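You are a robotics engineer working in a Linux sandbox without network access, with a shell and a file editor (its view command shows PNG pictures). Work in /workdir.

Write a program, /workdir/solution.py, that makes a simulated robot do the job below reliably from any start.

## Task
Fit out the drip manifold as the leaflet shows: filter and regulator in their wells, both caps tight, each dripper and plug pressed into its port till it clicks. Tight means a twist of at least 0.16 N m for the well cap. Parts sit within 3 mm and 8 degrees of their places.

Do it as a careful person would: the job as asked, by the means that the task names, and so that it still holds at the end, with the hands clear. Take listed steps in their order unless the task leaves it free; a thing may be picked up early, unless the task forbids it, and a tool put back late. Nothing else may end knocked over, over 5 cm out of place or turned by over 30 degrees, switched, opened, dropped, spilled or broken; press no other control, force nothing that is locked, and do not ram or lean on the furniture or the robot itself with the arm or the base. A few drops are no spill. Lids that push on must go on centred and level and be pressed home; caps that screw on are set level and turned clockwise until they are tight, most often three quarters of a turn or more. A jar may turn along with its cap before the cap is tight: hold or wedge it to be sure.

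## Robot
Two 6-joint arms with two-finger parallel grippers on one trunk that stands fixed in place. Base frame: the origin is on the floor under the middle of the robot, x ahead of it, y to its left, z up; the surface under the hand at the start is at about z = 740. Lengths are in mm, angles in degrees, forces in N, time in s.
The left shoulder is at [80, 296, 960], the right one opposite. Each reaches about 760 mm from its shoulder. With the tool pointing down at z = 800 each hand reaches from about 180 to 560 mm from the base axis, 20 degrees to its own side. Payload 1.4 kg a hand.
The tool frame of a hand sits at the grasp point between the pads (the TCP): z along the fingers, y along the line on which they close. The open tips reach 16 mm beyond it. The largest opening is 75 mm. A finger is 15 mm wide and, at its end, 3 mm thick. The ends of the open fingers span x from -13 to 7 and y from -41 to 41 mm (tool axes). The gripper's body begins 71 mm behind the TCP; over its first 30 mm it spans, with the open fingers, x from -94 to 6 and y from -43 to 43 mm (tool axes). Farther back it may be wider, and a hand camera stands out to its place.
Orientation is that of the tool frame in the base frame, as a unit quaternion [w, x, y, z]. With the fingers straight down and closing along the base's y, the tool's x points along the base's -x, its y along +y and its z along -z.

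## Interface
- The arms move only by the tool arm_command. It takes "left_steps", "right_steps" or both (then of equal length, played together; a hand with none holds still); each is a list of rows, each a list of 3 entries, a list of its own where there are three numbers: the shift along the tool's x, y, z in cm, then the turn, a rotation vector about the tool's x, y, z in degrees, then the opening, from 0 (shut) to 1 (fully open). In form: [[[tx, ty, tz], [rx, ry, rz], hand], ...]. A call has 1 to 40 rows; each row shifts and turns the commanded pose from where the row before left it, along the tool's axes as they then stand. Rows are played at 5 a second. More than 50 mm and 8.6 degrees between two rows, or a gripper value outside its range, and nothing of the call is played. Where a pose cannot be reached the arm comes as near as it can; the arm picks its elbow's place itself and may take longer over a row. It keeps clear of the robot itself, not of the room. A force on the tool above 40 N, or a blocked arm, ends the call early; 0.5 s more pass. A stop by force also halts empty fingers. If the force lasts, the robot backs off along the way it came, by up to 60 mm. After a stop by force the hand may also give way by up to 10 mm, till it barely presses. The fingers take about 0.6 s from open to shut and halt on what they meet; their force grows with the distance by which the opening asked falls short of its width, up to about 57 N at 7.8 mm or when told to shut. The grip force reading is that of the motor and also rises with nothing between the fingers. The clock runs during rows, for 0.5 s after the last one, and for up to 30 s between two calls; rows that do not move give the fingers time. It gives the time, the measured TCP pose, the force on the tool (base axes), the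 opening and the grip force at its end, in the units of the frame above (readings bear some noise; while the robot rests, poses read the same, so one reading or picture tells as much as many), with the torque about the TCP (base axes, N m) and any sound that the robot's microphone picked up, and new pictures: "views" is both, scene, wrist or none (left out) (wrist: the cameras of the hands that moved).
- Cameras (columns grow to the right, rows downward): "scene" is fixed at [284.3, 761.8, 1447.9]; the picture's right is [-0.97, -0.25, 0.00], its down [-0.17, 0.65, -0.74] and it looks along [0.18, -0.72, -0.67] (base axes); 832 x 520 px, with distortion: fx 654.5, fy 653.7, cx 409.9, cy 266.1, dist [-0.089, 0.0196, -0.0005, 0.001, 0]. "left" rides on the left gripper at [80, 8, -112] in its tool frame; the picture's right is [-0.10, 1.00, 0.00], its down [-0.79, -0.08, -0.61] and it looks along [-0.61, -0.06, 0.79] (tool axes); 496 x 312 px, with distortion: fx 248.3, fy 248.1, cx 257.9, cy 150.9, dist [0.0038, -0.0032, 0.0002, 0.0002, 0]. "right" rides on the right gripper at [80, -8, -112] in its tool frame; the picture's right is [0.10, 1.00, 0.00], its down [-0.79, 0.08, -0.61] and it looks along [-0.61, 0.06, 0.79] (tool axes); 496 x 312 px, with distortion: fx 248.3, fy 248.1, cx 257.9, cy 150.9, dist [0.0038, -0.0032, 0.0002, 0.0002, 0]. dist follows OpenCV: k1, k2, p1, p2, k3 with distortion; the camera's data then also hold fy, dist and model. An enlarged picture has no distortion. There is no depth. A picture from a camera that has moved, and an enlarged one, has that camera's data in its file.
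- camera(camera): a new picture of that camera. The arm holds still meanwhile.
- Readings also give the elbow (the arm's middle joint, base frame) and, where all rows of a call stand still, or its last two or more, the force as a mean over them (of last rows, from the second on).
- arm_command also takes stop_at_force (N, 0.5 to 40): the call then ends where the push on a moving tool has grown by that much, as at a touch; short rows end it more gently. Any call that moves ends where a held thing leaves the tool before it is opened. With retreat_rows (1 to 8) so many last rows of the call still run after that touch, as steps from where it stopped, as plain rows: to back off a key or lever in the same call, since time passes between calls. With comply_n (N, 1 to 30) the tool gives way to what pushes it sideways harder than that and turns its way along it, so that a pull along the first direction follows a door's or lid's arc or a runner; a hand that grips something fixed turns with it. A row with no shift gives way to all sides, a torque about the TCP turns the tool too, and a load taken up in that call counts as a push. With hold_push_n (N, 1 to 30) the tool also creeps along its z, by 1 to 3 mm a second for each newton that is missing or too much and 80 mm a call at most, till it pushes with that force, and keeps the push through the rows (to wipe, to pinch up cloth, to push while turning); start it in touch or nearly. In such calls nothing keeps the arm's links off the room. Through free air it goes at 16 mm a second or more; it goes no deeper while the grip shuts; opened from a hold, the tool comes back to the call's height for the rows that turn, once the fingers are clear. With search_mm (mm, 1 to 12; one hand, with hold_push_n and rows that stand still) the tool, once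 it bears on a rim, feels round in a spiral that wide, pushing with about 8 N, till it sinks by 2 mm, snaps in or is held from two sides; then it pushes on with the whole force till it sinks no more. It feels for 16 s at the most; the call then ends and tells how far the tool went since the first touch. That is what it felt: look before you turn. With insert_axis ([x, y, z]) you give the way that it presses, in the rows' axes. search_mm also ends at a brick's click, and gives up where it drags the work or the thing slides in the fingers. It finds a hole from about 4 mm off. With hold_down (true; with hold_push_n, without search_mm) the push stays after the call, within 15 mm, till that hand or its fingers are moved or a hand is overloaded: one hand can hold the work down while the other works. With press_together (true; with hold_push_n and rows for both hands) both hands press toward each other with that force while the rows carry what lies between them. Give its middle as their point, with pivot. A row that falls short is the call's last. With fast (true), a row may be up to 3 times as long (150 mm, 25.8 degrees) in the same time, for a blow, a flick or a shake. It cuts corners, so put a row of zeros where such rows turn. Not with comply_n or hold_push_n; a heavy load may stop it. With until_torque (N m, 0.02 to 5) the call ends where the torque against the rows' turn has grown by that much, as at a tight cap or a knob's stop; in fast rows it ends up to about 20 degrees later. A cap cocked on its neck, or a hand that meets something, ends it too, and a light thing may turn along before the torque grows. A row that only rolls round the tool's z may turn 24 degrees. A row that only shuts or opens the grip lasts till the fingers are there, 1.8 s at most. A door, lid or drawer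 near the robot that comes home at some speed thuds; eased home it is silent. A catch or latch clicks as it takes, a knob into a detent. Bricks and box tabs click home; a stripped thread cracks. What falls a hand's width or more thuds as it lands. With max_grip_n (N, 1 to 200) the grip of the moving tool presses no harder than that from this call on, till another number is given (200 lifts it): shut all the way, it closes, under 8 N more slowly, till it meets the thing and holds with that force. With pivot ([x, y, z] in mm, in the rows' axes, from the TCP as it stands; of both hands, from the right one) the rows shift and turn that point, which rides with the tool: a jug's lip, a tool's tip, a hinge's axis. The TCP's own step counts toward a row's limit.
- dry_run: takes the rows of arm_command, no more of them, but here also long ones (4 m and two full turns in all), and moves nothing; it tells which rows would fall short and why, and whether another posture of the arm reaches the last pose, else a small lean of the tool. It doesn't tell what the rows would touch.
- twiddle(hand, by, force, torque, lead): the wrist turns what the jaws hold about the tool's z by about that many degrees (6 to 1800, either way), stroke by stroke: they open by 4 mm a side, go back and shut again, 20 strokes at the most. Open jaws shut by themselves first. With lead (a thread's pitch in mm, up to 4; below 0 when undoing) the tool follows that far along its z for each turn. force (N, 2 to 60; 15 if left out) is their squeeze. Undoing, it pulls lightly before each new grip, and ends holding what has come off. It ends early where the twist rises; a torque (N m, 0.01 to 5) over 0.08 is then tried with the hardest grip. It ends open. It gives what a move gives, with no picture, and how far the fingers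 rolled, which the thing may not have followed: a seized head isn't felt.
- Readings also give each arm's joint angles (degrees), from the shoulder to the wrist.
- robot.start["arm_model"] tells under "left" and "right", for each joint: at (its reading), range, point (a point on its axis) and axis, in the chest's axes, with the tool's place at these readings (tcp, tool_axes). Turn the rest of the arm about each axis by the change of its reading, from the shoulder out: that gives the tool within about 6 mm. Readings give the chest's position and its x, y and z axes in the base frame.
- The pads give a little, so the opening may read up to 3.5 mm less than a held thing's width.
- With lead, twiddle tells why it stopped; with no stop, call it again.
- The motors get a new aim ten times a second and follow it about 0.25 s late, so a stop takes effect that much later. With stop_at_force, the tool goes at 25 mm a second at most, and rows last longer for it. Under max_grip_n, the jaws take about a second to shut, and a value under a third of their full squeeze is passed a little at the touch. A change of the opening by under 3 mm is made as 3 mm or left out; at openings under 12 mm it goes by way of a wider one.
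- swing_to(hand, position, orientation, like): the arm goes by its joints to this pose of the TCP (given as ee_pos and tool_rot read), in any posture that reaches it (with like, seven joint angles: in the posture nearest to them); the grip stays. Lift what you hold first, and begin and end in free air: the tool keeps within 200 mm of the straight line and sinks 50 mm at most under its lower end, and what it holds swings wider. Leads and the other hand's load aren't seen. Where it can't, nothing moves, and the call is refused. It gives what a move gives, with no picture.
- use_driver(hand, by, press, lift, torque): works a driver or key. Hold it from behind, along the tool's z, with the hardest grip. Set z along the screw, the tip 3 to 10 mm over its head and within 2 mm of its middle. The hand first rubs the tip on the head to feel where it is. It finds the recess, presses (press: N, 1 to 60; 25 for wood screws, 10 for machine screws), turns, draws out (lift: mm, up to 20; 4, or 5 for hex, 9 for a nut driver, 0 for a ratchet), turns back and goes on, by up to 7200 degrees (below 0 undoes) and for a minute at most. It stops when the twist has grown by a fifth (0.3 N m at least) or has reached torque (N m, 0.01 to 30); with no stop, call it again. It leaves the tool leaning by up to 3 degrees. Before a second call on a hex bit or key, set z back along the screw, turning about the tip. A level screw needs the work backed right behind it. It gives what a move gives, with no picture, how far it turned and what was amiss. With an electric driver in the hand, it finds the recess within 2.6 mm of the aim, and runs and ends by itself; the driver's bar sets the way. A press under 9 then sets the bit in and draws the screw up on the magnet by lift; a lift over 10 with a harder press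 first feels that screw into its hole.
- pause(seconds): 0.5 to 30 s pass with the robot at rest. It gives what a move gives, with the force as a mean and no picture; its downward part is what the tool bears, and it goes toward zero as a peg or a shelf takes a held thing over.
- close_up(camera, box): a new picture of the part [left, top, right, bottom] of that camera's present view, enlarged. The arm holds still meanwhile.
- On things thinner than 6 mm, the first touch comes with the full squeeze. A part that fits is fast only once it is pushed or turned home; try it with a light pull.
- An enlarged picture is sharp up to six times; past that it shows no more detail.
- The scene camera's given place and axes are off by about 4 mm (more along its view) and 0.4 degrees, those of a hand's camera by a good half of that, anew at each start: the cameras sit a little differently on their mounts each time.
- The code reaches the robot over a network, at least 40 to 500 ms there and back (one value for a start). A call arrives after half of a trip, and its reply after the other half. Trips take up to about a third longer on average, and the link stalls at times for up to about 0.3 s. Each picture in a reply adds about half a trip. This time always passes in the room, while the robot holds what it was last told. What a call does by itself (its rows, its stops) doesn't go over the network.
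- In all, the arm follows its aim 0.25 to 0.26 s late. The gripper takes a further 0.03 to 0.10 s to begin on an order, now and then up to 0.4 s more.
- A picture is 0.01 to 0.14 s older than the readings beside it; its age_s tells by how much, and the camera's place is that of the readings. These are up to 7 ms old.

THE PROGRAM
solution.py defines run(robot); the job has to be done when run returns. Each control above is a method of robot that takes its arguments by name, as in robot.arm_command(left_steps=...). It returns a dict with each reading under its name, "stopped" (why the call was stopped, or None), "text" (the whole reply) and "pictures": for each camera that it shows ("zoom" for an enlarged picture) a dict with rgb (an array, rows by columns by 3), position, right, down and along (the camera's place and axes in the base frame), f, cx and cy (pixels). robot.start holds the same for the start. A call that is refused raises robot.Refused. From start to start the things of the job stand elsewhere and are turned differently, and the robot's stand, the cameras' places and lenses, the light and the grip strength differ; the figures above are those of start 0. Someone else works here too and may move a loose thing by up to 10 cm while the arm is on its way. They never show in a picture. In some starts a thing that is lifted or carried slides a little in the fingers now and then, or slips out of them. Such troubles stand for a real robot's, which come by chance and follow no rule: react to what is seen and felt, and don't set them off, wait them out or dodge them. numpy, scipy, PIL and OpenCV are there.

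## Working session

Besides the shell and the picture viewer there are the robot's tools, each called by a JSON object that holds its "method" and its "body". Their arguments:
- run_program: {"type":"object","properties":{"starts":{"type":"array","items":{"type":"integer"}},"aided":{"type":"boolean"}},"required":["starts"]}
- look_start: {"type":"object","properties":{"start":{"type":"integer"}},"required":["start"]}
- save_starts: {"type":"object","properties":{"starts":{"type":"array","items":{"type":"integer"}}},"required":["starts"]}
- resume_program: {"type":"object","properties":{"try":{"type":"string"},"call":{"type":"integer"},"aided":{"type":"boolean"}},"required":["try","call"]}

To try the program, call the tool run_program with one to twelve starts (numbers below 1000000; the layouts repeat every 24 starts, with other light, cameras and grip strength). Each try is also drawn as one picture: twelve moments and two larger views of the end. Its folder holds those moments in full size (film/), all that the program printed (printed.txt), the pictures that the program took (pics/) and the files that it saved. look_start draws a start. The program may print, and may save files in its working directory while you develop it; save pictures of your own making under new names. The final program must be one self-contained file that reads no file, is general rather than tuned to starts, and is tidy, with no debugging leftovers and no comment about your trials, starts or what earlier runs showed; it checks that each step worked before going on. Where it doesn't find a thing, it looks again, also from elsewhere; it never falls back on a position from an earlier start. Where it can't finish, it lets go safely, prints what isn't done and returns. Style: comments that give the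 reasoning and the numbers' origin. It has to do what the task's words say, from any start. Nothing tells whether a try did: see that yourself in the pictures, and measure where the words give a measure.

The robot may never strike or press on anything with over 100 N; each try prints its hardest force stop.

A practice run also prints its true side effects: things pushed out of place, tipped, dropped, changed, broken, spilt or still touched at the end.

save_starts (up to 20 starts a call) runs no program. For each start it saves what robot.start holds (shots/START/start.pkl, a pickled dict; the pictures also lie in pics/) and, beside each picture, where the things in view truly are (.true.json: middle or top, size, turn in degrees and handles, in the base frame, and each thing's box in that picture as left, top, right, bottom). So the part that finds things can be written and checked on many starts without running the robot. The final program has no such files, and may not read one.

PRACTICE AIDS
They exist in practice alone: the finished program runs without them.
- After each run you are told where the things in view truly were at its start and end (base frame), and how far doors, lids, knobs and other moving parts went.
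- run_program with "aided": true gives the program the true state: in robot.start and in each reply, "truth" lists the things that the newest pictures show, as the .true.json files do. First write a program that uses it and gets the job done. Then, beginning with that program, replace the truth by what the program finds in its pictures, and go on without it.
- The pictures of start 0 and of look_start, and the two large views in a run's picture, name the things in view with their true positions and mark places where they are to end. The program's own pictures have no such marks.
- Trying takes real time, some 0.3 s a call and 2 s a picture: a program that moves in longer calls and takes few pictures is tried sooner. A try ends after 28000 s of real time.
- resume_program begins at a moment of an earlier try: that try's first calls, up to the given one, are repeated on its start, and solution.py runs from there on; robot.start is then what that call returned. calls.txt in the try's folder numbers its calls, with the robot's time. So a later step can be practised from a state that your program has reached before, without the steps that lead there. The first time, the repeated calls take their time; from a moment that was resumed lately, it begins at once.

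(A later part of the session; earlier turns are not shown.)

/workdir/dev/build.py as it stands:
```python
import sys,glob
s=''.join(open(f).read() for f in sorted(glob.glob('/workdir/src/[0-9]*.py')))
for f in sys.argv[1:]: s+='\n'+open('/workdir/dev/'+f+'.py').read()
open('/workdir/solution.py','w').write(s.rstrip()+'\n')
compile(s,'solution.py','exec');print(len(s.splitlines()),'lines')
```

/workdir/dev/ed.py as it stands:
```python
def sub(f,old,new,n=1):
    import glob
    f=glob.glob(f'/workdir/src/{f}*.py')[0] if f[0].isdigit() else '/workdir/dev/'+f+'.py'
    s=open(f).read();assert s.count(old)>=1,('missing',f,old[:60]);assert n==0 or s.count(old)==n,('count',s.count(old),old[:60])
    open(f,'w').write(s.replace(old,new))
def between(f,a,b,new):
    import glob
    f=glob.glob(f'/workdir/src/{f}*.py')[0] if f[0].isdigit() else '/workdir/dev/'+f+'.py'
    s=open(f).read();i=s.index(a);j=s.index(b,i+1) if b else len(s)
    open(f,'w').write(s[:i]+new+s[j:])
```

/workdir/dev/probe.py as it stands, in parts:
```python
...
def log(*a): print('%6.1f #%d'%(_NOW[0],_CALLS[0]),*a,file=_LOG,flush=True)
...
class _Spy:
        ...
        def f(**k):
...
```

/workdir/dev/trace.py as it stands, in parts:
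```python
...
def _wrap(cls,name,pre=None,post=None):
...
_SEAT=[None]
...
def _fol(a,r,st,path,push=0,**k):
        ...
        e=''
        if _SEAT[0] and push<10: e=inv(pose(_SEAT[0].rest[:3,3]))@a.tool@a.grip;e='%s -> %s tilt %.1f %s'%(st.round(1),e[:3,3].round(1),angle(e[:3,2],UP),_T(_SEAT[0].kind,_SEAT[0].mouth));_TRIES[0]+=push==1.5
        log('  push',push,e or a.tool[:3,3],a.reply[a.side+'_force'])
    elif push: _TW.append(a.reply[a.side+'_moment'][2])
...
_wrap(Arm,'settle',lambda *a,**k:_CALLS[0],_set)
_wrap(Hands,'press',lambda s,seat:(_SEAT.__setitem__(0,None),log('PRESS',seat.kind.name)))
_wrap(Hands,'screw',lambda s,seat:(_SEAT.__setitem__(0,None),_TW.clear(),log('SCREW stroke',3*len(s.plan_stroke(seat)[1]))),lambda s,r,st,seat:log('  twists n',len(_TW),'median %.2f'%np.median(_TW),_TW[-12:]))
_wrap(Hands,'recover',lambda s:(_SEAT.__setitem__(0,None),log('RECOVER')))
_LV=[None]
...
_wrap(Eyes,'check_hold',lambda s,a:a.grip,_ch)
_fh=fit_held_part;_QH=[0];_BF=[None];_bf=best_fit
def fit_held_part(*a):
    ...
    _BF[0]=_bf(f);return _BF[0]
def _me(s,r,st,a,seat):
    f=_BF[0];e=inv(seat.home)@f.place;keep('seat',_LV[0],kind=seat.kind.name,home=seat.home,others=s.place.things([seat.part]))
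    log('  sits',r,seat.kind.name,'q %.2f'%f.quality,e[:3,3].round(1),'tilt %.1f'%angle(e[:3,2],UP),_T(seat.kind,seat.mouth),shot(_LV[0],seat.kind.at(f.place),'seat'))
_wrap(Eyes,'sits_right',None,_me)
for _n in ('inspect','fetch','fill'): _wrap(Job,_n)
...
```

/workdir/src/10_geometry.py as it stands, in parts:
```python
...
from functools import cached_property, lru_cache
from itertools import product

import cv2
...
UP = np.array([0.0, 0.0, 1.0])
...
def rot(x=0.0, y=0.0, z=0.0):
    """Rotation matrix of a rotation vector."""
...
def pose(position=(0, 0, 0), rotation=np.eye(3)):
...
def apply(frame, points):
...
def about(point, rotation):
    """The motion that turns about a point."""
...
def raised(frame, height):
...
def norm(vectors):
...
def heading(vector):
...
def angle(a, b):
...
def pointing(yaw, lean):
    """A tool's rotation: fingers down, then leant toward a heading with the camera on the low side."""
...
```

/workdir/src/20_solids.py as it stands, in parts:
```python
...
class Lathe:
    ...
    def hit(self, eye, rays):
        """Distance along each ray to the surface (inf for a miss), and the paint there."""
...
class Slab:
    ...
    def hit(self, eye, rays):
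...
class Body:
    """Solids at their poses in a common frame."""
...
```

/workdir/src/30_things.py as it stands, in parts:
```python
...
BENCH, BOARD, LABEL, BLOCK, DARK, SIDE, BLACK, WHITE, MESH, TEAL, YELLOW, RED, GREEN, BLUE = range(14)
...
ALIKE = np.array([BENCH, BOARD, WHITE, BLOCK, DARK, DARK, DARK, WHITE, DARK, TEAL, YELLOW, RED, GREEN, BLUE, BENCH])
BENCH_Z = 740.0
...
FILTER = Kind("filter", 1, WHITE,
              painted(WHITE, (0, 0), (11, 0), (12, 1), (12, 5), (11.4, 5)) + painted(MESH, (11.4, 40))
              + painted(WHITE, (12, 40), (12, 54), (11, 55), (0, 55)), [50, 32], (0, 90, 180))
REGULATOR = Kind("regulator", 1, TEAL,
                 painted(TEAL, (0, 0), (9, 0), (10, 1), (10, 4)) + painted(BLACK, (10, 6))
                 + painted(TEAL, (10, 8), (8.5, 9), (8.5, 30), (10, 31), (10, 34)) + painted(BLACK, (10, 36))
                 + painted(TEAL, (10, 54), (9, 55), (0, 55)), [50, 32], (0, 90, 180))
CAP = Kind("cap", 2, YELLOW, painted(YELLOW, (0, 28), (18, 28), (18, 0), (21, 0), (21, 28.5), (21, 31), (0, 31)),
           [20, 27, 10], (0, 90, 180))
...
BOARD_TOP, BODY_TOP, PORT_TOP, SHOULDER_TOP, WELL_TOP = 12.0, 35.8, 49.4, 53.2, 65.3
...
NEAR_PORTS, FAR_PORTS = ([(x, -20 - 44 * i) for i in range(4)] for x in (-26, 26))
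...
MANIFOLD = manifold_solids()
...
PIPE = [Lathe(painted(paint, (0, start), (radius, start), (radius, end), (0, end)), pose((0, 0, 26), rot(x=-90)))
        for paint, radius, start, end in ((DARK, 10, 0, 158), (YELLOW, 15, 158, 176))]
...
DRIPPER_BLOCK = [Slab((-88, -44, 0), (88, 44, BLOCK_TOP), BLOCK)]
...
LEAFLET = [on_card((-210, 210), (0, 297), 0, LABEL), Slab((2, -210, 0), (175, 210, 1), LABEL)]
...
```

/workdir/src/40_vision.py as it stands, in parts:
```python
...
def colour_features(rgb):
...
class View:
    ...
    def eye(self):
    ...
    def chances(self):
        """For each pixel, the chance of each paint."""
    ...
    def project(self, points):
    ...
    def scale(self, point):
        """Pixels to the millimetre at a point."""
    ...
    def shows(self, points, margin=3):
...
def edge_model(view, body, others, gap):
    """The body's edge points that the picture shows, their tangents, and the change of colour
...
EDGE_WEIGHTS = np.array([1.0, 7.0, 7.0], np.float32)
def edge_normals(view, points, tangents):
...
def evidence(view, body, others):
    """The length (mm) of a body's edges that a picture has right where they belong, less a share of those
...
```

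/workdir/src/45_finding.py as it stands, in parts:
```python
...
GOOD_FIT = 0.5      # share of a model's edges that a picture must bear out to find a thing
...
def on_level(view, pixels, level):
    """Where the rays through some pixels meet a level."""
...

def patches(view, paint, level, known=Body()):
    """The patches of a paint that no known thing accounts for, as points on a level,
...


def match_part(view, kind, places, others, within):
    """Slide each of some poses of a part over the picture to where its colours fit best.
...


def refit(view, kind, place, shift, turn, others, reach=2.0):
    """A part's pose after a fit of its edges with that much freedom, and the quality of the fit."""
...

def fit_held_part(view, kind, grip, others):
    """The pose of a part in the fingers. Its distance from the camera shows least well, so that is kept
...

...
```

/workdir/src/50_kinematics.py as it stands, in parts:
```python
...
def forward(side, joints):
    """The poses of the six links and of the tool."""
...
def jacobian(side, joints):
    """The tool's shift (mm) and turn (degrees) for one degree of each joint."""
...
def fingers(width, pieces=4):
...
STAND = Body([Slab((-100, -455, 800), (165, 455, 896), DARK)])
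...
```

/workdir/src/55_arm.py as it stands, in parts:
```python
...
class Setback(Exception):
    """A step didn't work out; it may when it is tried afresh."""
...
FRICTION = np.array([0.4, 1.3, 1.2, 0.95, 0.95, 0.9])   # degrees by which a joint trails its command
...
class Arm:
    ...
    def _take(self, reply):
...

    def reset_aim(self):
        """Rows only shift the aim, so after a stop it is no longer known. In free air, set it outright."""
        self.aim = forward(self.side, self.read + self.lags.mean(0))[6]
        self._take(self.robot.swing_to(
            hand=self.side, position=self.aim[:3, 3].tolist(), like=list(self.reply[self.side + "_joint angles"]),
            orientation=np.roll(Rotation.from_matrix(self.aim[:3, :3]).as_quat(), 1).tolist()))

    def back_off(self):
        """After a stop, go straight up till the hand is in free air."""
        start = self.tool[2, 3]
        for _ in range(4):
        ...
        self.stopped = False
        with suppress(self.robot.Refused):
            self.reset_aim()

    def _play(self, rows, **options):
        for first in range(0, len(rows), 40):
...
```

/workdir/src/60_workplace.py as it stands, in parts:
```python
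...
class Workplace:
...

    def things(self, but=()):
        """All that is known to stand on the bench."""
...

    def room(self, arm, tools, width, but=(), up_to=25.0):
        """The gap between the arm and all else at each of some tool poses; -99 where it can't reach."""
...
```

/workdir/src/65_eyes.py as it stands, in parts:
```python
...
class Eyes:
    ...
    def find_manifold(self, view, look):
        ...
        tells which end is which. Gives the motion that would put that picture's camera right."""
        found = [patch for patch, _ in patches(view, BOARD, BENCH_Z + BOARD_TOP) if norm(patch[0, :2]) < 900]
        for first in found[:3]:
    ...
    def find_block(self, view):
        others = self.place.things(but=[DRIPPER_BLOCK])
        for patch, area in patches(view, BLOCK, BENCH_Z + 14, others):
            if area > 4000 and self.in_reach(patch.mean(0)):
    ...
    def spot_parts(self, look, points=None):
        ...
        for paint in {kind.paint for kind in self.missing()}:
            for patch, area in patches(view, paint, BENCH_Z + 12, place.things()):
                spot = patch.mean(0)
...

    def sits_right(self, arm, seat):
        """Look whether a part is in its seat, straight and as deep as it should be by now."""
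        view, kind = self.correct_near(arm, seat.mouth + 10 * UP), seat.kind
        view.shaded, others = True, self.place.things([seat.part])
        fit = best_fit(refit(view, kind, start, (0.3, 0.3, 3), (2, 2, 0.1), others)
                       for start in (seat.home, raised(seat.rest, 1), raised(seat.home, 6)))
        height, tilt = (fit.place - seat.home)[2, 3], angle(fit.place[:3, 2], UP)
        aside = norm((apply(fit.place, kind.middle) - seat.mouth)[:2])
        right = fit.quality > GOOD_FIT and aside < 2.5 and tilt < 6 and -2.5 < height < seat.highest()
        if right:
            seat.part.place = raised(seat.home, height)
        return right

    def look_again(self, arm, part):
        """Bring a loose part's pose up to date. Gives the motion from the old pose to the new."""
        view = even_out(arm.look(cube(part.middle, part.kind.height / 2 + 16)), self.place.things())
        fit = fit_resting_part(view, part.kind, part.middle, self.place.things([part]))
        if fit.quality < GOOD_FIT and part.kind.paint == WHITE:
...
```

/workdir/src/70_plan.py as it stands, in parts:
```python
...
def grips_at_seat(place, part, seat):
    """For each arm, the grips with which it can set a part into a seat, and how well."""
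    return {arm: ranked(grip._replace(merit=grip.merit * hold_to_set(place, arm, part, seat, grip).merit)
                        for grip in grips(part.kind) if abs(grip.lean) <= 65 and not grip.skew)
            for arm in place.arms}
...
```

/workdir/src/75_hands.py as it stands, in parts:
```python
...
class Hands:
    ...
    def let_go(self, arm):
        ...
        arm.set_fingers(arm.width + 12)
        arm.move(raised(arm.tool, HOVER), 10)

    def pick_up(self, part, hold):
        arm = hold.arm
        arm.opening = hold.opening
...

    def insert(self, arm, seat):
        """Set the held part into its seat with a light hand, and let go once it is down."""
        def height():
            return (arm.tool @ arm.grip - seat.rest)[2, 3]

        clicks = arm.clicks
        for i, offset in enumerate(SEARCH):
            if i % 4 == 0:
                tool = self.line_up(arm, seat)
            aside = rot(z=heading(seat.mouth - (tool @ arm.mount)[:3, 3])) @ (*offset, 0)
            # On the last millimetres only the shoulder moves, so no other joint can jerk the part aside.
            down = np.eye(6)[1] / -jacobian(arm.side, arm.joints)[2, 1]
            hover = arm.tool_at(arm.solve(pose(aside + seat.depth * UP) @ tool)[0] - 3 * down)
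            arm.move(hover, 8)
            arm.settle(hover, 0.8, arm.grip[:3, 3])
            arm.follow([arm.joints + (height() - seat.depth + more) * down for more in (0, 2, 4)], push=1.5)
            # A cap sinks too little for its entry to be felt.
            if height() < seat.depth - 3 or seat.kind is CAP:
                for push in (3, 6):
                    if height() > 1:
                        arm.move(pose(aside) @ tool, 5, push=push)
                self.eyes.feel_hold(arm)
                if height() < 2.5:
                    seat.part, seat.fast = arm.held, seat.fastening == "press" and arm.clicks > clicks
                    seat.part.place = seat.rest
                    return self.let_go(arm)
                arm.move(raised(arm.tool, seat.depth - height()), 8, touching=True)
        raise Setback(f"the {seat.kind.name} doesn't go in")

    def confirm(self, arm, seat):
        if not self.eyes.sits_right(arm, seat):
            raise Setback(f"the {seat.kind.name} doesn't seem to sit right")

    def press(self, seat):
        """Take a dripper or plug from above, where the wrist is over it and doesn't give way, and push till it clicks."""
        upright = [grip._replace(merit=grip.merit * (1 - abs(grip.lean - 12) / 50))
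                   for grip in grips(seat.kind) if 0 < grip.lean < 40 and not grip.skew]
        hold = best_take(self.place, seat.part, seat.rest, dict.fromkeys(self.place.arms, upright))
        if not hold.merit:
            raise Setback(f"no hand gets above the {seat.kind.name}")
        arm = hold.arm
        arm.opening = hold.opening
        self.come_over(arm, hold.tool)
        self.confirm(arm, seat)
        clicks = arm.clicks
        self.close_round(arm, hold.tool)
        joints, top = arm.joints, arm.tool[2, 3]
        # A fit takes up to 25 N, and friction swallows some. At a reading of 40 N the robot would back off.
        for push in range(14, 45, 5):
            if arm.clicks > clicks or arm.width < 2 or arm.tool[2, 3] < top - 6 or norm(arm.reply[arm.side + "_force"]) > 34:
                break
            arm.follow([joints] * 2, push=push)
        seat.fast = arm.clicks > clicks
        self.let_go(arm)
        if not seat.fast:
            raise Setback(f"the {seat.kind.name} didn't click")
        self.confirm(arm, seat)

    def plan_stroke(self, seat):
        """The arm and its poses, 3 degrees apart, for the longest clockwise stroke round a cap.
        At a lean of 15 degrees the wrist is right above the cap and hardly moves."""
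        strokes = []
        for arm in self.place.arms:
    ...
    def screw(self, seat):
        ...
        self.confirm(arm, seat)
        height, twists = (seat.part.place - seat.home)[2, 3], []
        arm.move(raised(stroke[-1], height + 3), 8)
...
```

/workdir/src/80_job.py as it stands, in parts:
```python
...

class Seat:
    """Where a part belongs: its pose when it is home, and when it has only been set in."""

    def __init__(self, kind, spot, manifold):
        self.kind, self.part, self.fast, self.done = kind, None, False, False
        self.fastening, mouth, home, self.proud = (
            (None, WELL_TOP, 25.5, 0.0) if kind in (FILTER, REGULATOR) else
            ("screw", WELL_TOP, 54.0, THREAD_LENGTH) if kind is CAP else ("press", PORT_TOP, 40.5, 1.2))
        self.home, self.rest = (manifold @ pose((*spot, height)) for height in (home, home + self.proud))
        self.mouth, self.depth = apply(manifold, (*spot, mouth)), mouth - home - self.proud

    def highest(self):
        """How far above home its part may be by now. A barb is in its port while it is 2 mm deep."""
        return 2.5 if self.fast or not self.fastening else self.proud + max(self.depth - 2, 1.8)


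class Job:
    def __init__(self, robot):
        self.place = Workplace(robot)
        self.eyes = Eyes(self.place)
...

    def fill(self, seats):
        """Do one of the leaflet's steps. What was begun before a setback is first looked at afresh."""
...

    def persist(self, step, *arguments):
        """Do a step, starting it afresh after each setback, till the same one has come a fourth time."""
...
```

```bash
cd /workdir/dev && export OMP_NUM_THREADS=1 OPENBLAS_NUM_THREADS=1 && cat > /tmp/e.py <<'EOF'
import sys;sys.path.insert(0,'/workdir/dev')
from ed import *
between('45','def fit_held_part',None,'''def likely_slides(view, kind, grip, others):
    """Where a part may have slid and turned to between the pads, the likeliest first. Every such
    pose is tried, roughly, against maps of the picture's edges in twelve directions."""
    features = colour_features(view.rgb) * EDGE_WEIGHTS
    right, down = cv2.Sobel(features, -1, 1, 0), cv2.Sobel(features, -1, 0, 1)
    steps = np.array([norm(np.cos(turn) * right + np.sin(turn) * down) for turn in np.radians(range(0, 180, 15))])
    steps = np.maximum(steps - np.roll(steps, 6, axis=0), 0)
    maps = np.array([cv2.blur(cv2.dilate(step / (step + 0.4), np.ones((3, 3))), (3, 3)) for step in steps])
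    across, along = view.place[:3, 1:3].T * [1, 0, 1]
    slides = np.array([slide * across + (0, y, 0) for slide in np.arange(-12, 12.1, 0.4) for y in (-0.7, 0, 0.7)])
    found = []
    for turn in np.arange(-51, 52, 3):
        turned = about(8 * UP, rot(y=turn)) @ grip
        points, tangents, change = edge_model(view, kind.at(turned), others, 1.2)
        normals = edge_normals(view, points, tangents)[1]
        ways = np.round(np.degrees(np.arctan2(normals[:, 1], normals[:, 0])) / 15).astype(int) % 12
        for depth in range(-8, 9, 2):
            at = np.clip(view.project(points + (slides + depth * along)[:, None]) + 0.5, 0, view.size - 1).astype(int)
            scores = (maps[ways, at[..., 1], at[..., 0]] - np.where(norm(change) < 0.3, 0.15, 0.3)).sum(1)
            found.append((scores.max(), pose(slides[scores.argmax()] + depth * along) @ turned))
    return [place for _, place in sorted(found, key=lambda pair: -pair[0])]


def fit_held_part(view, kind, grip, others):
    """The pose of a part in the fingers. Its distance from the camera shows least well, so that is kept
    close to the old one, unless the part has clearly slid."""
    def worth(fit):
        return evidence(view, kind.at(fit.place), others)

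    still = refit(view, kind, grip, 0.35, 0.6, others)
    slid = max((refit(view, kind, start, 1, 2, others, 1) for start in likely_slides(view, kind, grip, others)[:8]), key=worth)
    return slid if worth(slid) > 1.15 * worth(still) + 5 else still


''')
sub('10','from itertools import product\n','')
EOF
python /tmp/e.py; python m5.py
```

```text
143.44247603416443
1 0 2 58 filter q0.75 e106 tilt -0.0 moved [-1.1  1.1  2.7] 0.9 | slid e109 err [ 0.1  0.1 -0.2] 0.1
1 0 2 61 filter q0.86 e109 tilt -0.4 moved [-1.6 -0.2  2.1] 0.7 | slid e112 err [ 0.2 -0.  -0.1] 0.1
1 0 2 67 filter q0.91 e115 tilt 0.2 moved [-1.5 -0.2  2.1] 0.5 | slid e113 err [ 0.2  0.  -0.2] 0.0
1 1 4 28 filter q0.63 e20 tilt -0.8 moved [ 0.   0.9 -0.1] 0.9 | slid e57 err [ 3.   0.1 -4.1] 1.0
1 0 4 29 filter q0.78 e107 tilt 0.3 moved [-1.7  0.7  2.4] 0.1 | slid e107 err [ 0.2 -0.5 -0. ] 0.6
1 0 4 38 regula q0.92 e177 tilt -0.8 moved [ 2.8 -0.3 -7.6] 1.6 | slid e177 err [ 0. -0. -0.] 0.1
1 0 4 45 regula q0.47 e82 tilt 0.2 moved [-0.9 -1.3 -0.6] 2.9 | slid e130 err [ 0.1  0.5 -0.2] 1.6
1 0 4 48 regula q0.94 e173 tilt -0.5 moved [3.  2.9 0.6] 0.4 | slid e175 err [-0.  0.  0.] 0.1
1 0 4 83 red dr q0.64 e107 tilt 0.3 moved [ 0.2 -0.2 -4.1] 16.1 | slid e107 err [ 0. -0. -0.] 0.0
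1 0 7 87 green  q0.65 e113 tilt 0.3 moved [-3.4  1.2 -0.9] 1.5 | slid e113 err [-0. -0.  0.] 0.1
1 0 7 100 blue d q0.59 e105 tilt -0.5 moved [ 0.2 -0.2 -4.1] 17.2 | slid e105 err [ 0. -0. -0.] 0.0
1 0 7 101 blue d q0.57 e104 tilt -0.1 moved [ 0.6  0.1 -5.3] 20.0 | slid e104 err [-0.  0.  0.] 0.0
1 0 23 62 cap q0.84 e87 tilt 3.5 moved [-2.4 -0.1  0.6] 2.9 | slid e86 err [ 0.3 -0.  -0.5] 0.1
1 0 23 63 cap q0.81 e75 tilt -1.1 moved [ 0.8  0.  -2.6] 0.9 | slid e75 err [-0.4  0.2  0.6] 0.1
1 0 23 84 red dr q0.90 e80 tilt -0.1 moved [ 1.4 -0.2 -2.1] 0.4 | slid e80 err [-0.1  0.   0.1] 0.0
1 0 23 129 blue d q0.49 e99 tilt -0.2 moved [-4.7 -0.   4.4] 19.9 | slid e100 err [ 0.  0. -0.] 0.0
1 0 23 131 blue d q0.52 e104 tilt 0.7 moved [-4.7  0.2  4.4] 20.1 | slid e104 err [-0.   0.   0.1] 0.0
1 0 23 133 blue d q0.41 e87 tilt 0.6 moved [-4.8  0.3  4.2] 21.0 | slid e87 err [-0.   0.   0.1] 0.1
1 0 23 135 blue d q0.51 e100 tilt -0.0 moved [-4.7  0.4  3.9] 20.3 | slid e100 err [ 0.1 -0.  -0.1] 0.0
1 0 23 137 blue d q0.50 e96 tilt -0.1 moved [-4.5  0.4  4. ] 20.7 | slid e95 err [ 0. -0. -0.] 0.0
1 0 23 163 plug q0.61 e17 tilt 1.8 moved [ 0.4 -0.5  0.1] 2.7 | slid e23 err [-0.7  0.2  1.3] 1.8
[0.26 0.57 0.94]
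```

```bash
cd /workdir && grep -B7 -A3 "792.3\|792.4" runs/023_start23/log.txt | grep -v sight | cut -c1-220; grep -B3 "push 14 " runs/023_start23/log.txt | grep -E "settle|push 14" | cut -c1-220; grep -c settle runs/023_start23/log.txt; grep settle runs/023_start7/log.txt | cut -c1-200 | head -14
```

```text
1642.5 #891   push 1.5 [ 1.  -0.8 10.7] -> [ 0.3 -0.1  2. ] tilt 0.3 TRUE [505.0, 80.0, 799.0] y170 t0 [0.9, 0.5, 3.3]
1643.8 #892   push 3 [ 0.3 -0.1  2. ] -> [ 0.3 -0.3 -0.8] tilt 0.3 TRUE [506.0, 80.0, 797.0] y170 t1 [-0.8, -0.9, 6.5]
1648.1 #895   inserted tries 1 fast False TRUE [506.0, 80.0, 797.0] y169 t0
1648.1 #895 PRESS green dripper
1652.6 #897   sits True green dripper q 0.85 [-0.1 -0.2  1. ] tilt 0.3 TRUE [506.0, 80.0, 797.0] y169 t0 o115
1663.8 #904    < arm_command  ['heard: snap']
1663.8 #904   push 14 [501.66  83.88 792.42] [-8.3, 1.9, 19.0]
1668.3 #908   sits True green dripper q 0.88 [-0.   0.1 -0.6] tilt 0.4 TRUE [506.0, 80.0, 796.0] y167 t0 o117
1668.3 #908 RECOVER
1210.4 #677   push 14 [503.25  -5.68 805.13] [1.0, 0.0, 7.7]
1369.0 #763   push 14 [452.38  81.14 804.96] [4.6, -1.6, 9.7]
1554.2 #848   push 14 [452.03 -52.61 803.21] [4.4, 3.4, 12.9]
1663.8 #904   push 14 [501.66  83.88 792.42] [-8.3, 1.9, 19.0]
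1761.3 #960   push 14 [504.45 -54.15 803.74] [0.8, 0.6, 9.2]
2082.0 #1187   push 14 [452.79  38.39 799.83] [-0.9, 1.7, 18.1]
2183.6 #1239   settle n 9 1.3 [-0.5   0.13 -1.74] [0.71 0.54 1.92] lags [[0.0, -0.7, -6.4, 3.2, -0.6, -0.4], [0.9, 3.1, -4.4, 4.1, 0.5, 1.2]]
2188.2 #1242   push 14 [452.49  -3.62 799.3 ] [-3.2, 2.1, 19.2]
2209.1 #1256   push 14 [453.22  -4.37 799.29] [-6.1, 3.4, 18.8]
2344.8 #1330   push 14 [504.12  39.41 799.3 ] [-6.3, 3.9, 18.5]
2368.7 #1347   settle n 6 1.3 [ 0.68 -0.4   3.36] [ 0.27 -0.44  1.37] lags [[-0.1, -0.2, -9.5, 4.1, -0.5, -0.4], [0.8, 3.5, -6.0, 6.2, 0.7, 1.3]]
2373.6 #1350   push 14 [505.45  38.78 806.77] [1.6, -1.4, 8.3]
26
1026.6 #551   settle n 7 0.8 [-0.1   0.39  1.22] [ 0.26 -0.71  0.7 ] lags [[-0.4, -1.9, -0.8, -1.8, -0.8, -1.2], [0.3, 1.2, 0.8, 0.6, 0.3, 1.0]]
1181.0 #636   settle n 8 2.0 [-0.06 -0.13  3.83] [ 0.48 -0.    0.45] lags [[-0.5, -2.3, -2.1, 0.8, -0.6, -1.1], [0.3, 2.1, 0.4, 3.0, 0.8, 0.8]]
```

```bash
cd /workdir && grep -E "settle|<|PICK|PRESS|SCREW" runs/023_start23/log.txt | grep -v snap | awk '$1>380' | sed 's/settle n \([0-9]*\) \(...\).*lags/s \1 \2/' | cut -c1-140; tail -3 runs/023_start23/calls.txt | cut -c1-300
```

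```text
 385.6 #197 PICK filter [338. 301. 768.] 0.74 left L0 sl0 g0 sk0 open46 q[  1.  24. 120.  37.   0.   1.]
 417.6 #217 PICK regulator [318. 128. 767.] 0.74 left L0 sl0 g0 sk0 open42 q[-40.  25. 118.  37.  -1.  55.]
 458.4 #241 PICK cap [406. 504. 757.] 0.80 left L25 sl0 g25 sk0 open64 q[ 35.  34. 110.  22. -20.  54.]
 494.0 #259 SCREW stroke 219
 764.4 #425 PICK cap [739. 314. 757.] 0.78 left L55 sl0 g55 sk0 open64 q[ 2. 71. 57. -3. -1.  1.]
 782.8 #437   s 8 1.3 [[-0.2, -2.4, -5.1, 1.2, -0.4, -0.7], [0.5, 1.8, -1.4, 3.3, 0.7, 1.1]]
 807.3 #454 SCREW stroke 219
1074.8 #615 PICK red dripper [628. -50. 751.] 0.35 right L45 sl-0 g135 sk-75 open53 q[23. 66. 65.  5. -1.  1.]
1126.5 #632 PICK red dripper [ 322. -321.  751.] 0.78 right L-35 sl0 g55 sk0 open44 q[ 22.  43. 122.  31. -32. -61.]
1176.1 #662 PRESS red dripper
1218.0 #683 PICK red dripper [592.   9. 751.] 0.28 left L45 sl0 g-45 sk45 open47 q[-22.  67.  59.  20. -31.  37.]
1252.5 #701 PICK red dripper [ 282. -200.  750.] 0.75 right L-35 sl-0 g55 sk0 open44 q[ 53.  40. 129.  27. -31. -62.]
1303.0 #724   s 6 0.8 [[-0.3, -1.9, -1.4, -0.7, -0.6, -0.7], [0.4, 1.4, 0.5, 1.0, 0.2, 0.8]]
1336.3 #749 PRESS red dripper
1376.0 #769 PICK green dripper [ 628. -145.  751.] 0.70 right L40 sl-0 g130 sk0 open44 q[ 18.  65.  64.  15. -16.  20.]
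1426.8 #789 PICK green dripper [ 627. -140.  748.] 0.40 right L35 sl1 g125 sk0 open44 q[ 17.  69.  53.  26. -15.  23.]
1463.9 #806 PICK green dripper [281. 220. 751.] 0.79 left L-35 sl0 g55 sk0 open44 q[  9.  42. 122.  40. -26. -45.]
1512.2 #828   s 6 0.8 [[-0.0, -2.5, -3.1, 2.1, -1.1, -0.3], [0.7, 0.6, -1.0, 3.9, 0.3, 1.1]]
1519.7 #833 PRESS green dripper
1563.3 #855 PICK green dripper [599.  38. 751.] 0.35 left L45 sl-0 g-45 sk-75 open53 q[-20.  62.  71.  10. -26.  29.]
1608.6 #873 PICK green dripper [462. 356. 751.] 0.77 left L-35 sl-0 g55 sk0 open44 q[ 29.  48. 107.  25. -35. -92.]
1648.1 #895 PRESS green dripper
1670.4 #909 PICK blue dripper [ 331. -122.  751.] 0.78 right L-30 sl-0 g60 sk0 open44 q[ 52.  48. 106.  40. -27. -64.]
1712.9 #929   s 10 1.3 [[-1.5, -1.5, -0.8, -0.6, -0.2, -0.3], [-0.0, 2.3, 1.9, 1.3, 3.2, 1.7]]
1744.3 #950 PRESS blue dripper
1767.3 #965 PICK blue dripper [ 403. -285.  751.] 0.51 right L40 sl-0 g-50 sk0 open44 q[ 12.  27. 137. -12. -30.  43.]
1810.2 #990   s 10 0.8 [[-0.5, -0.7, -1.9, -0.2, -1.1, -0.7], [0.4, 1.9, 0.4, 1.2, 2.3, 0.9]]
1823.8 #1002   s 10 0.8 [[-0.3, -0.8, -1.9, -0.2, -1.1, -0.7], [0.4, 1.9, 0.5, 2.3, 2.3, 1.0]]
1847.0 #1021   s 10 0.8 [[-0.1, -0.8, -0.8, 1.2, -0.2, -0.7], [0.4, 2.0, 0.6, 1.8, 1.8, 1.1]]
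1865.6 #1037   s 10 0.8 [[-0.4, -1.9, -1.6, 0.3, -1.3, -0.4], [0.1, 1.8, 0.7, 1.8, 1.5, 0.2]]
1880.1 #1049   s 10 0.8 [[-0.2, -1.2, -1.4, -0.1, -1.0, -0.7], [0.9, 2.7, 0.5, 1.8, 2.4, 1.1]]
1892.3 #1059   s 8 0.8 [[-0.6, -1.2, -0.2, -0.1, -0.7, -0.4], [0.8, 3.1, 0.5, 0.6, 1.6, 1.3]]
1907.0 #1071   s 10 0.8 [[-1.1, -1.7, -0.2, -0.9, -2.3, -0.8], [-0.2, 2.4, 0.5, 0.6, 0.0, 1.3]]
1925.4 #1087   s 10 0.8 [[-1.1, -1.5, -1.4, -1.9, -1.4, -1.1], [0.3, 1.9, 0.9, 1.3, 2.0, 1.2]]
1939.8 #1099   s 10 0.8 [[-1.1, -1.6, -1.4, 0.1, -1.0, -0.9], [0.2, 3.1, 1.0, 1.3, 2.4, 1.1]]
1955.1 #1111   s 10 0.8 [[-1.1, -1.6, -0.6, 0.1, -1.0, -1.2], [0.0, 3.1, 1.0, 0.6, 2.4, 0.8]]
1968.6 #1123   s 10 0.8 [[-0.7, -1.0, -0.6, -0.0, -1.0, -0.4], [0.2, 3.6, 0.8, 0.6, 2.4, 0.8]]
1987.2 #1139   s 10 0.8 [[-1.3, -1.6, -3.3, -2.6, -2.1, -1.1], [0.1, 1.9, 1.0, 0.8, 1.3, 0.4]]
2008.3 #1150 PICK blue dripper [ 414. -273.  751.] 0.52 left L50 sl-0 g-40 sk0 open44 q[-63.  75.  47.  12.  19. -18.]
2059.4 #1174   s 7 0.8 [[0.2, -2.0, -4.4, 1.7, -0.5, 0.1], [1.0, 1.5, -1.8, 3.0, 1.4, 1.7]]
2066.7 #1179 PRESS blue dripper
2091.3 #1194 PICK plug [312.  27. 749.] 0.62 right L-25 sl-0 g65 sk0 open40 q[34. 55. 87. 44. 25. 77.]
2128.1 #1210   s 10 1.3 [[0.2, -1.5, -0.7, 0.5, -3.7, -0.7], [1.6, 2.3, 0.9, 1.3, -0.3, 0.7]]
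2151.2 #1225 PRESS plug
2183.6 #1239   s 9 1.3 [[0.0, -0.7, -6.4, 3.2, -0.6, -0.4], [0.9, 3.1, -4.4, 4.1, 0.5, 1.2]]
2198.1 #1249 PRESS plug
2218.1 #1263 PICK plug [ 458. -321.  749.] 0.83 right L-0 sl0 g90 sk0 open40 q[ -1.  55.  77.  48.  -0. -20.]
2264.2 #1283 PICK plug [ 319. -239.  749.] 0.62 right L-25 sl0 g65 sk0 open40 q[ 27.  49. 100.  52. -14. -32.]
2284.5 #1298   s 10 1.3 [[-0.4, -1.6, -0.2, -1.9, -0.6, -0.6], [0.4, 2.8, 0.6, 1.5, 1.2, 1.4]]
2309.7 #1315 PRESS plug
2354.7 #1337 PRESS plug
2368.7 #1347   s 6 1.3 [[-0.1, -0.2, -9.5, 4.1, -0.5, -0.4], [0.8, 3.5, -6.0, 6.2, 0.7, 1.3]]
1357 2382.7 s close_up
1358 2391.7 s arm_command
1359 2392.8 s arm_command
```

```bash
cd /workdir && grep -E "settle|<|PICK|PRESS|SCREW|  arm " runs/023_start23/log.txt | grep -v snap | awk '$1<380' | sed 's/settle n \([0-9]*\) \(...\).*lags/s \1 \2/' | cut -c1-160; ls runs/023_start23 | grep -v jpg; head -12 runs/023_start23/calls.txt | tr '\n' ';'; grep -h "joints allow" -r runs/0[01]*/*.txt | head -3 | cut -c1-300
```

```text
 125.2 #47   arm left [ 2.68 -0.83 -2.1 ] [ 0. -4. -3.] [ 0.  -0.6  0.2 -0.2  0.5  2.8]
 125.2 #47   arm right [-0.81  8.99 -5.55] [-11.  -8.   9.] [ 0.3  0.2  0.2 -3.8 -0.7 -4.3]
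 156.1 #57   s 7 2.0 [[-0.4, -2.8, -0.6, -1.2, -0.4, -0.5], [0.5, 1.7, 1.4, 0.1, 0.8, 0.7]]
 164.8 #61 PICK filter [432. 310. 767.] 0.73 left L0 sl0 g0 sk0 open46 q[ -4.  34. 103.  43.  -0.  74.]
 247.9 #112   s 10 0.8 [[-0.4, -2.0, -0.5, -1.1, -0.2, -1.1], [0.4, 1.0, 0.9, -0.0, 0.8, 0.9]]
 278.0 #129   s 6 0.8 [[-0.4, -1.7, -0.8, -1.2, -0.6, -1.2], [0.4, 1.4, 1.0, 0.0, 0.8, 1.0]]
 308.4 #149   s 7 0.8 [[-0.3, -1.8, -0.5, -1.2, 0.2, -1.0], [0.4, 1.3, 1.0, 0.0, 0.8, 1.2]]
 342.7 #172   s 7 0.8 [[-0.4, -2.3, -0.3, -0.7, 0.0, -0.7], [0.4, 1.3, 1.1, 0.1, 1.0, 1.1]]
calls.txt
film
film.png
log.txt
pics
printed.txt
solution.py
views.pkl
1 0.8 s swing_to;2 8.2 s arm_command;3 9.0 s swing_to;4 15.9 s arm_command;5 16.0 s close_up;6 16.5 s close_up;7 18.5 s close_up;8 19.4 s close_up;9 20.2 s close_up;10 20.6 s close_up;11 22.3 s close_up;12 23.9 s close_up;right joints allow a turn about the tool's z of: [150.0, -90.0]
['stopped', 'text', 'time', 'left_ee_pos', 'left_tool_rot', 'left_force', 'left_mean force', 'left_moment', 'left_width', 'left_gripper_force', 'left_joint angles', 'left_elbow', 'right_ee_pos', 'right_tool_rot', 'right_force', 'right_mean force', 'right_moment', 'right_width', 'right_gripper_force'
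```

```bash
cd /workdir && cat > /tmp/e.py <<'EOF'
import sys;sys.path.insert(0,'/workdir/dev')
from ed import *
# aim resync
between('55','    def reset_aim','    def back_off','''    def reset_aim(self):
        """Rows only shift the aim, and after a stop or hard work it is no longer known. In free air, set it outright."""
        aim = forward(self.side, self.read)[6]
        with suppress(self.robot.Refused):
            self._take(self.robot.swing_to(
                hand=self.side, position=aim[:3, 3].tolist(), like=list(self.reply[self.side + "_joint angles"]),
                orientation=np.roll(Rotation.from_matrix(aim[:3, :3]).as_quat(), 1).tolist()))
            self.aim, self.lags = aim, np.array([-FRICTION, FRICTION])

''')
sub('55','''        with suppress(self.robot.Refused):
            self.reset_aim()

    def _play''','''        self.reset_aim()

    def _play''')
sub('75','''        arm.move(raised(arm.tool, HOVER), 10)

    def pick_up''','''        arm.move(raised(arm.tool, HOVER), 10)
        arm.reset_aim()

    def pick_up''')
# parts on the manifold
between('45','def patches','def match_part','''def patches(view, paint, height, known=Body(), shelves=Body()):
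    """The patches of a paint that no known thing accounts for, each with the area (mm2) that it shows to the
    camera. They are given as points at a height above the bench, or above those known things that are shelves."""
    mask = (view.chances[..., paint] > 0.5).astype(np.uint8)
    pixels = np.argwhere(mask)[:, ::-1]
    rays = view.rays(pixels)
    depth, behind = known.hit(view.eye, rays)
    free = (shelves.hit(view.eye, rays)[0] <= depth) & (ALIKE[behind] != ALIKE[paint])
    floor = np.where(np.isinf(depth), BENCH_Z, view.eye[2] + np.minimum(depth, 1e4) * rays[:, 2])
    points = on_level(view, pixels, floor[:, None] + height)
    mask[pixels[:, 1], pixels[:, 0]] = view.shows(points) & free
    count, labels, stats, _ = cv2.connectedComponentsWithStats(cv2.morphologyEx(mask, cv2.MORPH_OPEN, np.ones((4, 4))))
    labels = labels[pixels[:, 1], pixels[:, 0]]
    found = [points[labels == i] for i in range(1, count) if stats[i, cv2.CC_STAT_AREA] > 8]
    return sorted(((patch, (view.scale(patch) ** -2.0).sum()) for patch in found), key=lambda pair: -pair[1])


''')
sub('65','patches(view, BOARD, BENCH_Z + BOARD_TOP)','patches(view, BOARD, BOARD_TOP)')
sub('65','patches(view, BLOCK, BENCH_Z + 14, others)','patches(view, BLOCK, 14, others)')
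sub('65','''            for patch, area in patches(view, paint, BENCH_Z + 12, place.things()):''','''            for patch, area in patches(view, paint, 12, place.things(), place.fixtures(MANIFOLD, DRIPPER_BLOCK)):''')
between('60','    def things(','    def room(','''    def fixtures(self, *which):
        places = (MANIFOLD, self.manifold), (PIPE, self.manifold), (DRIPPER_BLOCK, self.block), (LEAFLET, self.leaflet)
        return sum((Body(solids, place) for solids, place in places if place is not None and solids in which), Body())

    def things(self, but=()):
        """All that is known to stand on the bench."""
        but = [*but, *(arm.held for arm in self.arms)]
        fixed = STAND + self.fixtures(*(solids for solids in (MANIFOLD, PIPE, DRIPPER_BLOCK, LEAFLET) if solids not in but))
        return sum((part.kind.at(part.place) for part in self.parts if part not in but), fixed)

''')
sub('70','''    return {arm: ranked(grip._replace(merit=grip.merit * hold_to_set(place, arm, part, seat, grip).merit)
                        for grip in grips(part.kind) if abs(grip.lean) <= 65 and not grip.skew)''','''    most = 50 if part.kind.height > 40 else 65      # leaning more, the camera wouldn't see the seat
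    return {arm: ranked(grip._replace(merit=grip.merit * hold_to_set(place, arm, part, seat, grip).merit)
                        for grip in grips(part.kind) if -65 <= grip.lean <= most and not grip.skew)''')
between('75','    def insert(','    def confirm(','''    def insert(self, arm, seat):
        """Set the held part into its seat with a light hand, and let go once it is seen to be caught there."""
        def sunk():
            return seat.mouth[2] - (arm.tool @ arm.grip)[2, 3]

        clicks = arm.clicks
        for i, offset in enumerate(SEARCH):
            if i % 4 == 0:
                tool = self.line_up(arm, seat)
            aside = rot(z=heading(seat.mouth - (tool @ arm.mount)[:3, 3])) @ (*offset, 0)
            # On the last millimetres only the shoulder moves, so no other joint can jerk the part aside.
            down = np.eye(6)[1] / -jacobian(arm.side, arm.joints)[2, 1]
            hover = arm.tool_at(arm.solve(pose(aside + seat.depth * UP) @ tool)[0] - 3 * down)
            arm.move(hover, 8)
            arm.settle(hover, 0.8, arm.grip[:3, 3])
            arm.follow([arm.joints + (more - sunk()) * down for more in (0, 2, 4)], push=1.5)
            # A cap sinks too little for its entry to be felt.
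            if sunk() > 3 or seat.kind is CAP:
                for push in (3, 6):
                    if sunk() < seat.depth - 1:
                        arm.move(pose(aside) @ tool, 5, push=push)
                # The links bend and the part may slide, so only a look tells how deep it is.
                arm.follow([arm.joints], push=1.5)
                self.eyes.check_hold(arm)
                self.eyes.correct_near(arm, seat.mouth)
                if sunk() > seat.catch:
                    seat.part, seat.fast = arm.held, seat.clicks and arm.clicks > clicks
                    seat.part.place = raised(seat.rest, seat.depth - sunk())
                    return self.let_go(arm)
                arm.move(raised(arm.tool, sunk() + 20), 8, touching=True)
                tool = self.line_up(arm, seat)
        raise Setback(f"the {seat.kind.name} doesn't go in")

''')
between('75','    def press(','    def plan_stroke(','''    def press(self, seat):
        """Press a part home with the shut fingertips, on a dripper to both sides of its nozzle. At a lean of
        12 degrees the wrist is right above them and doesn't give way."""
        solid, tips = seat.kind.solid, (5, 0, 16)
        face = solid.z[solid.r > 0.75 * seat.kind.radius].max()
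        ways = [Grip(1 - abs(lean - 12) / 50, pose(tips, pointing(0, lean).T) @ pose(-(face + 2.5) * UP), 2, lean, 0)
                for lean in range(6, 37, 6)]
        hold = best_take(self.place, seat.part, seat.home, dict.fromkeys(self.place.arms, ways))
        if not hold.merit:
            raise Setback(f"no hand gets above the {seat.kind.name}")
        arm, clicks = hold.arm, hold.arm.clicks
        arm.opening = 40
        self.come_over(arm, raised(hold.tool, seat.height))
        self.confirm(arm, seat)
        arm.opening = hold.opening
        self.close_round(arm, raised(hold.tool, seat.height), 15)
        home = raised(arm.tool, hold.tool[2, 3] - arm.tool[2, 3] - 2.5)
        # A fit takes up to 25 N. At a reading of 40 N the robot would back off.
        for push in range(6, 39 if seat.clicks else 27, 4):
            if arm.clicks > clicks or arm.tool[2, 3] < home[2, 3] - 12 or norm(arm.reply[arm.side + "_force"]) > 33:
                break
            arm.move(raised(home, min(0, arm.tool[2, 3] - home[2, 3] - 1)), 5, push=push)
        self.let_go(arm)
        if seat.clicks and arm.clicks == clicks:
            raise Setback(f"the {seat.kind.name} didn't click")
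        seat.fast = seat.clicks
        self.confirm(arm, seat)

''')
sub('75','''        height, twists = (seat.part.place - seat.home)[2, 3], []''','''        height, twists = seat.height, []''')
between('65','    def sits_right','    def look_again','''    def sits_right(self, arm, seat):
        """Look whether a part is caught in its seat and straight, or if it has been made fast, whether it is home."""
        view, kind = self.correct_near(arm, seat.mouth + (10 + seat.height / 2) * UP), seat.kind
        view.shaded, others = True, self.place.things([seat.part])
        highest = seat.mouth[2] - seat.home[2, 3] - seat.catch + 2
        fit = max((refit(view, kind, raised(seat.home, height), (0.3, 0.3, 3), (2, 2, 0.1), others)
                   for height in np.arange(0, highest, 3)), key=lambda fit: evidence(view, kind.at(fit.place), others))
        height, tilt = (fit.place - seat.home)[2, 3], angle(fit.place[:3, 2], UP)
        aside = norm((apply(fit.place, kind.middle) - seat.mouth)[:2])
        # The task allows 3 mm and 8 degrees. What isn't down yet can still lean a little more.
        right = (fit.quality > GOOD_FIT and aside < 2.5 + 0.1 * height and tilt < 6 + 0.15 * height
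                 and -2.5 < height < (2.5 if seat.fast else highest))
        if right:
            seat.part.place = raised(seat.home, height)
        return right

''')
between('80','class Seat','class Job','''class Seat:
    """Where a part belongs: its pose when it is home, and at rest when it has only been set in. It is
    caught once its foot is some way past the mouth. A cap's way is too short to tell that for sure."""

    def __init__(self, kind, spot, manifold):
        self.kind, self.part, self.fast, self.done = kind, None, False, False
        self.in_well, self.clicks = kind in (FILTER, REGULATOR), spot in NEAR_PORTS + FAR_PORTS
        mouth, home, proud, self.catch = ((WELL_TOP, 25.5, 6.0, 7.0) if self.in_well else
                                          (PORT_TOP, 40.5, 1.2, 4.0) if self.clicks else (WELL_TOP, 54.0, THREAD_LENGTH, -0.5))
        self.home, self.rest = (manifold @ pose((*spot, height)) for height in (home, home + proud))
        self.mouth, self.depth = apply(manifold, (*spot, mouth)), mouth - home - proud

    @property
    def height(self):
        """How far above home its part was last seen."""
        return (self.part.place - self.home)[2, 3]


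''')
between('80','    def fill(','    def persist(','''    def finish(self, seat):
        """Make a part fast that has been set in. The filter and the regulator only need that where they sit tight."""
        if seat.fast or seat.in_well:
            self.inspect(seat)
        if not (seat.fast or seat.in_well and seat.height < 1.5):
            (self.hands.screw if seat.kind is CAP else self.hands.press)(seat)
        seat.done = seat.fast or seat.height < 2

    def fill(self, seats):
        """Do one of the leaflet's steps. What was begun before a setback is first looked at afresh."""
        for seat in seats:
            if seat.part is not None and not seat.done:
                self.inspect(seat)
        for _ in range(12):     # a part takes two rounds, and one more each time it is shifted
            left = sorted((seat for seat in seats if not seat.done), key=lambda seat: seat.part is None)
            if not left:
                return
            if left[0].part is None:
                self.fetch(left)
            else:
                self.finish(left[0])
        raise Setback(f"the work on the {seats[0].kind.name} doesn't get on")

''')
sub('trace',"_wrap(Hands,'recover',lambda s:(_SEAT.__setitem__(0,None),log('RECOVER')))","""_wrap(Hands,'recover',lambda s:_SEAT.__setitem__(0,None))
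def _drift(a):
    d=(forward(a.side,a.read+a.lags.mean(0))[6]-forward(a.side,a.read)[6])[:3,3]
    if norm(d)>7: log('  drift',a.side,d.round())
_wrap(Arm,'reset_aim',_drift)""")
sub('trace',"lambda s,seat:(_SEAT.__setitem__(0,None),log('PRESS',seat.kind.name)))","lambda s,seat:(_SEAT.__setitem__(0,None),_PS.__setitem__(0,seat),log('PRESS',seat.kind.name)))\n_PS=[None]")
sub('trace',"e or a.tool[:3,3]","e or (apply(a.tool,[5,0,16])-_PS[0].home[:3,3]-UP*(55 if _PS[0].in_well else 25)).round(1)")
between('trace','_fh=fit_held_part','def _me(','''_fh=fit_held_part;_QH=[0];_EV=[];_ev=evidence;_rf=refit;_RF=[None]
def fit_held_part(*a):
    r=_fh(*a);_QH[0]=r.quality;return r
def refit(*a):
    _RF[0]=_rf(*a);return _RF[0]
def evidence(*a):
    e=_ev(*a);_EV.append((e,_RF[0]));return e
''')
sub('trace',"f=_BF[0];","ev,f=max(_EV,key=lambda x:x[0]);")
sub('trace',"'q %.2f'%f.quality,e[:3,3]","'q %.2f e %.0f'%(f.quality,ev),e[:3,3]")
sub('trace',"_wrap(Eyes,'sits_right',None,_me)","_wrap(Eyes,'sits_right',lambda *a:_EV.clear(),_me)")
sub('trace',"_TRIES[0]+=push==1.5","_TRIES[0]+=push==1.5 and len(path)>1")
EOF
python /tmp/e.py && python dev/build.py x0 probe trace; grep -E "RAKE|rest plug|SETB|PICK" runs/023_start11/log.txt | awk '$1>100 && $1<230' | cut -c1-150
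```

```text
2139 lines
 116.6 #48 RAKE plug [722. -56. 749.] 0.16 right [ 14.  87.  37.   1.  41. -83.] lean 65 [-35. -61.]
 144.5 #53 rest plug q 0.21 at [726.9 -63.3 748.7] yaw 118 tilt 90.0 | TRUE err [-0.1  6.7 -0.3] yaw -59.0 tilt 90 o026
 144.5 #53 rest plug q 0.19 at [727.2 -63.6 748.8] yaw 117 tilt 90.0 | TRUE err [ 0.2  6.4 -0.2] yaw -59.0 tilt 90 o027
 144.5 #53 SETBACK in rake : a plug isn't where it was
 150.1 #56 rest plug q 0.64 at [727.  -64.7 748.9] yaw 121 tilt 90.0 | TRUE err [-0.   5.3 -0.1] yaw -59.0 tilt 90 o028
 150.1 #56 RAKE plug [727. -65. 749.] 0.17 right [ 13.  89.  34.   3.  42. -84.] lean 65 [-35. -61.]
 161.8 #58 rest plug q 0.35 at [725.9 -64.  748.6] yaw 106 tilt 90.0 | TRUE err [-1.1  6.  -0.4] yaw -59.0 tilt 90 o029
 161.8 #58 rest plug q 0.14 at [725.5 -64.  748.9] yaw 103 tilt 90.0 | TRUE err [-1.5  6.  -0.1] yaw -59.0 tilt 90 o030
 161.8 #58 SETBACK in rake : a plug isn't where it was
 167.6 #61 rest plug q 0.61 at [727.  -64.4 749.1] yaw 121 tilt 90.0 | TRUE err [-0.   5.6  0.1] yaw -59.0 tilt 90 o031
 167.6 #61 RAKE plug [727. -64. 749.] 0.17 right [ 13.  89.  33.   3.  41. -84.] lean 65 [-35. -61.]
 179.1 #63 rest plug q 0.42 at [726.3 -63.1 748.6] yaw 105 tilt 90.0 | TRUE err [-0.7  6.9 -0.4] yaw -59.0 tilt 90 o032
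 179.1 #63 rest plug q 0.32 at [725.9 -63.6 748.8] yaw 103 tilt 90.0 | TRUE err [-1.1  6.4 -0.2] yaw -59.0 tilt 90 o033
 194.3 #72 rest plug q 0.00 at [ 698.3 -111.6  749. ] yaw 0 tilt 90.0 | TRUE err [  3.3 -32.6   0. ] yaw -157.0 tilt 90 o034
 194.3 #72 rest plug q 0.00 at [ 698.3 -111.6  749. ] yaw 0 tilt 90.0 | TRUE err [  3.3 -32.6   0. ] yaw -157.0 tilt 90 o035
 194.3 #72 SETBACK in rake : a plug isn't where it was
 199.4 #75 rest plug q 0.00 at [594.7 439.3 749. ] yaw 0 tilt 90.0 | TRUE err [257.7 324.3   0. ] yaw 116.0 tilt 90 o036
 199.4 #76 rest plug q 0.00 at [670.8 139.3 749. ] yaw -15 tilt 90.0 | TRUE err [-24.2 218.3   0. ] yaw -157.0 tilt 90 o037
 199.4 #77 rest plug q 0.70 at [694.5 -71.5 747.7] yaw 112 tilt 89.3 | TRUE err [-0.5  7.5 -1.3] yaw -157.0 tilt 90 o038
 199.4 #77 RAKE plug [695. -71. 748.] 0.24 right [ 13.  85.  31.  25.  11. 107.] lean 40 [-61. -35.]
 214.6 #79 rest plug q 0.73 at [694.6 -72.8 748.5] yaw 112 tilt 90.1 | TRUE err [-0.4  6.2 -0.5] yaw -157.0 tilt 90 o039
 226.4 #85 rest plug q 0.71 at [636.6 -84.6 749.3] yaw 94 tilt 90.0 | TRUE err [2.6 6.4 0.3] yaw -174.0 tilt 90 o040
 226.4 #85 PICK filter [293. 192. 767.] 0.74 left L0 sl-0 g0 sk0 open46 q[-27.  19. 128.  34.  -0.   3.]
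```

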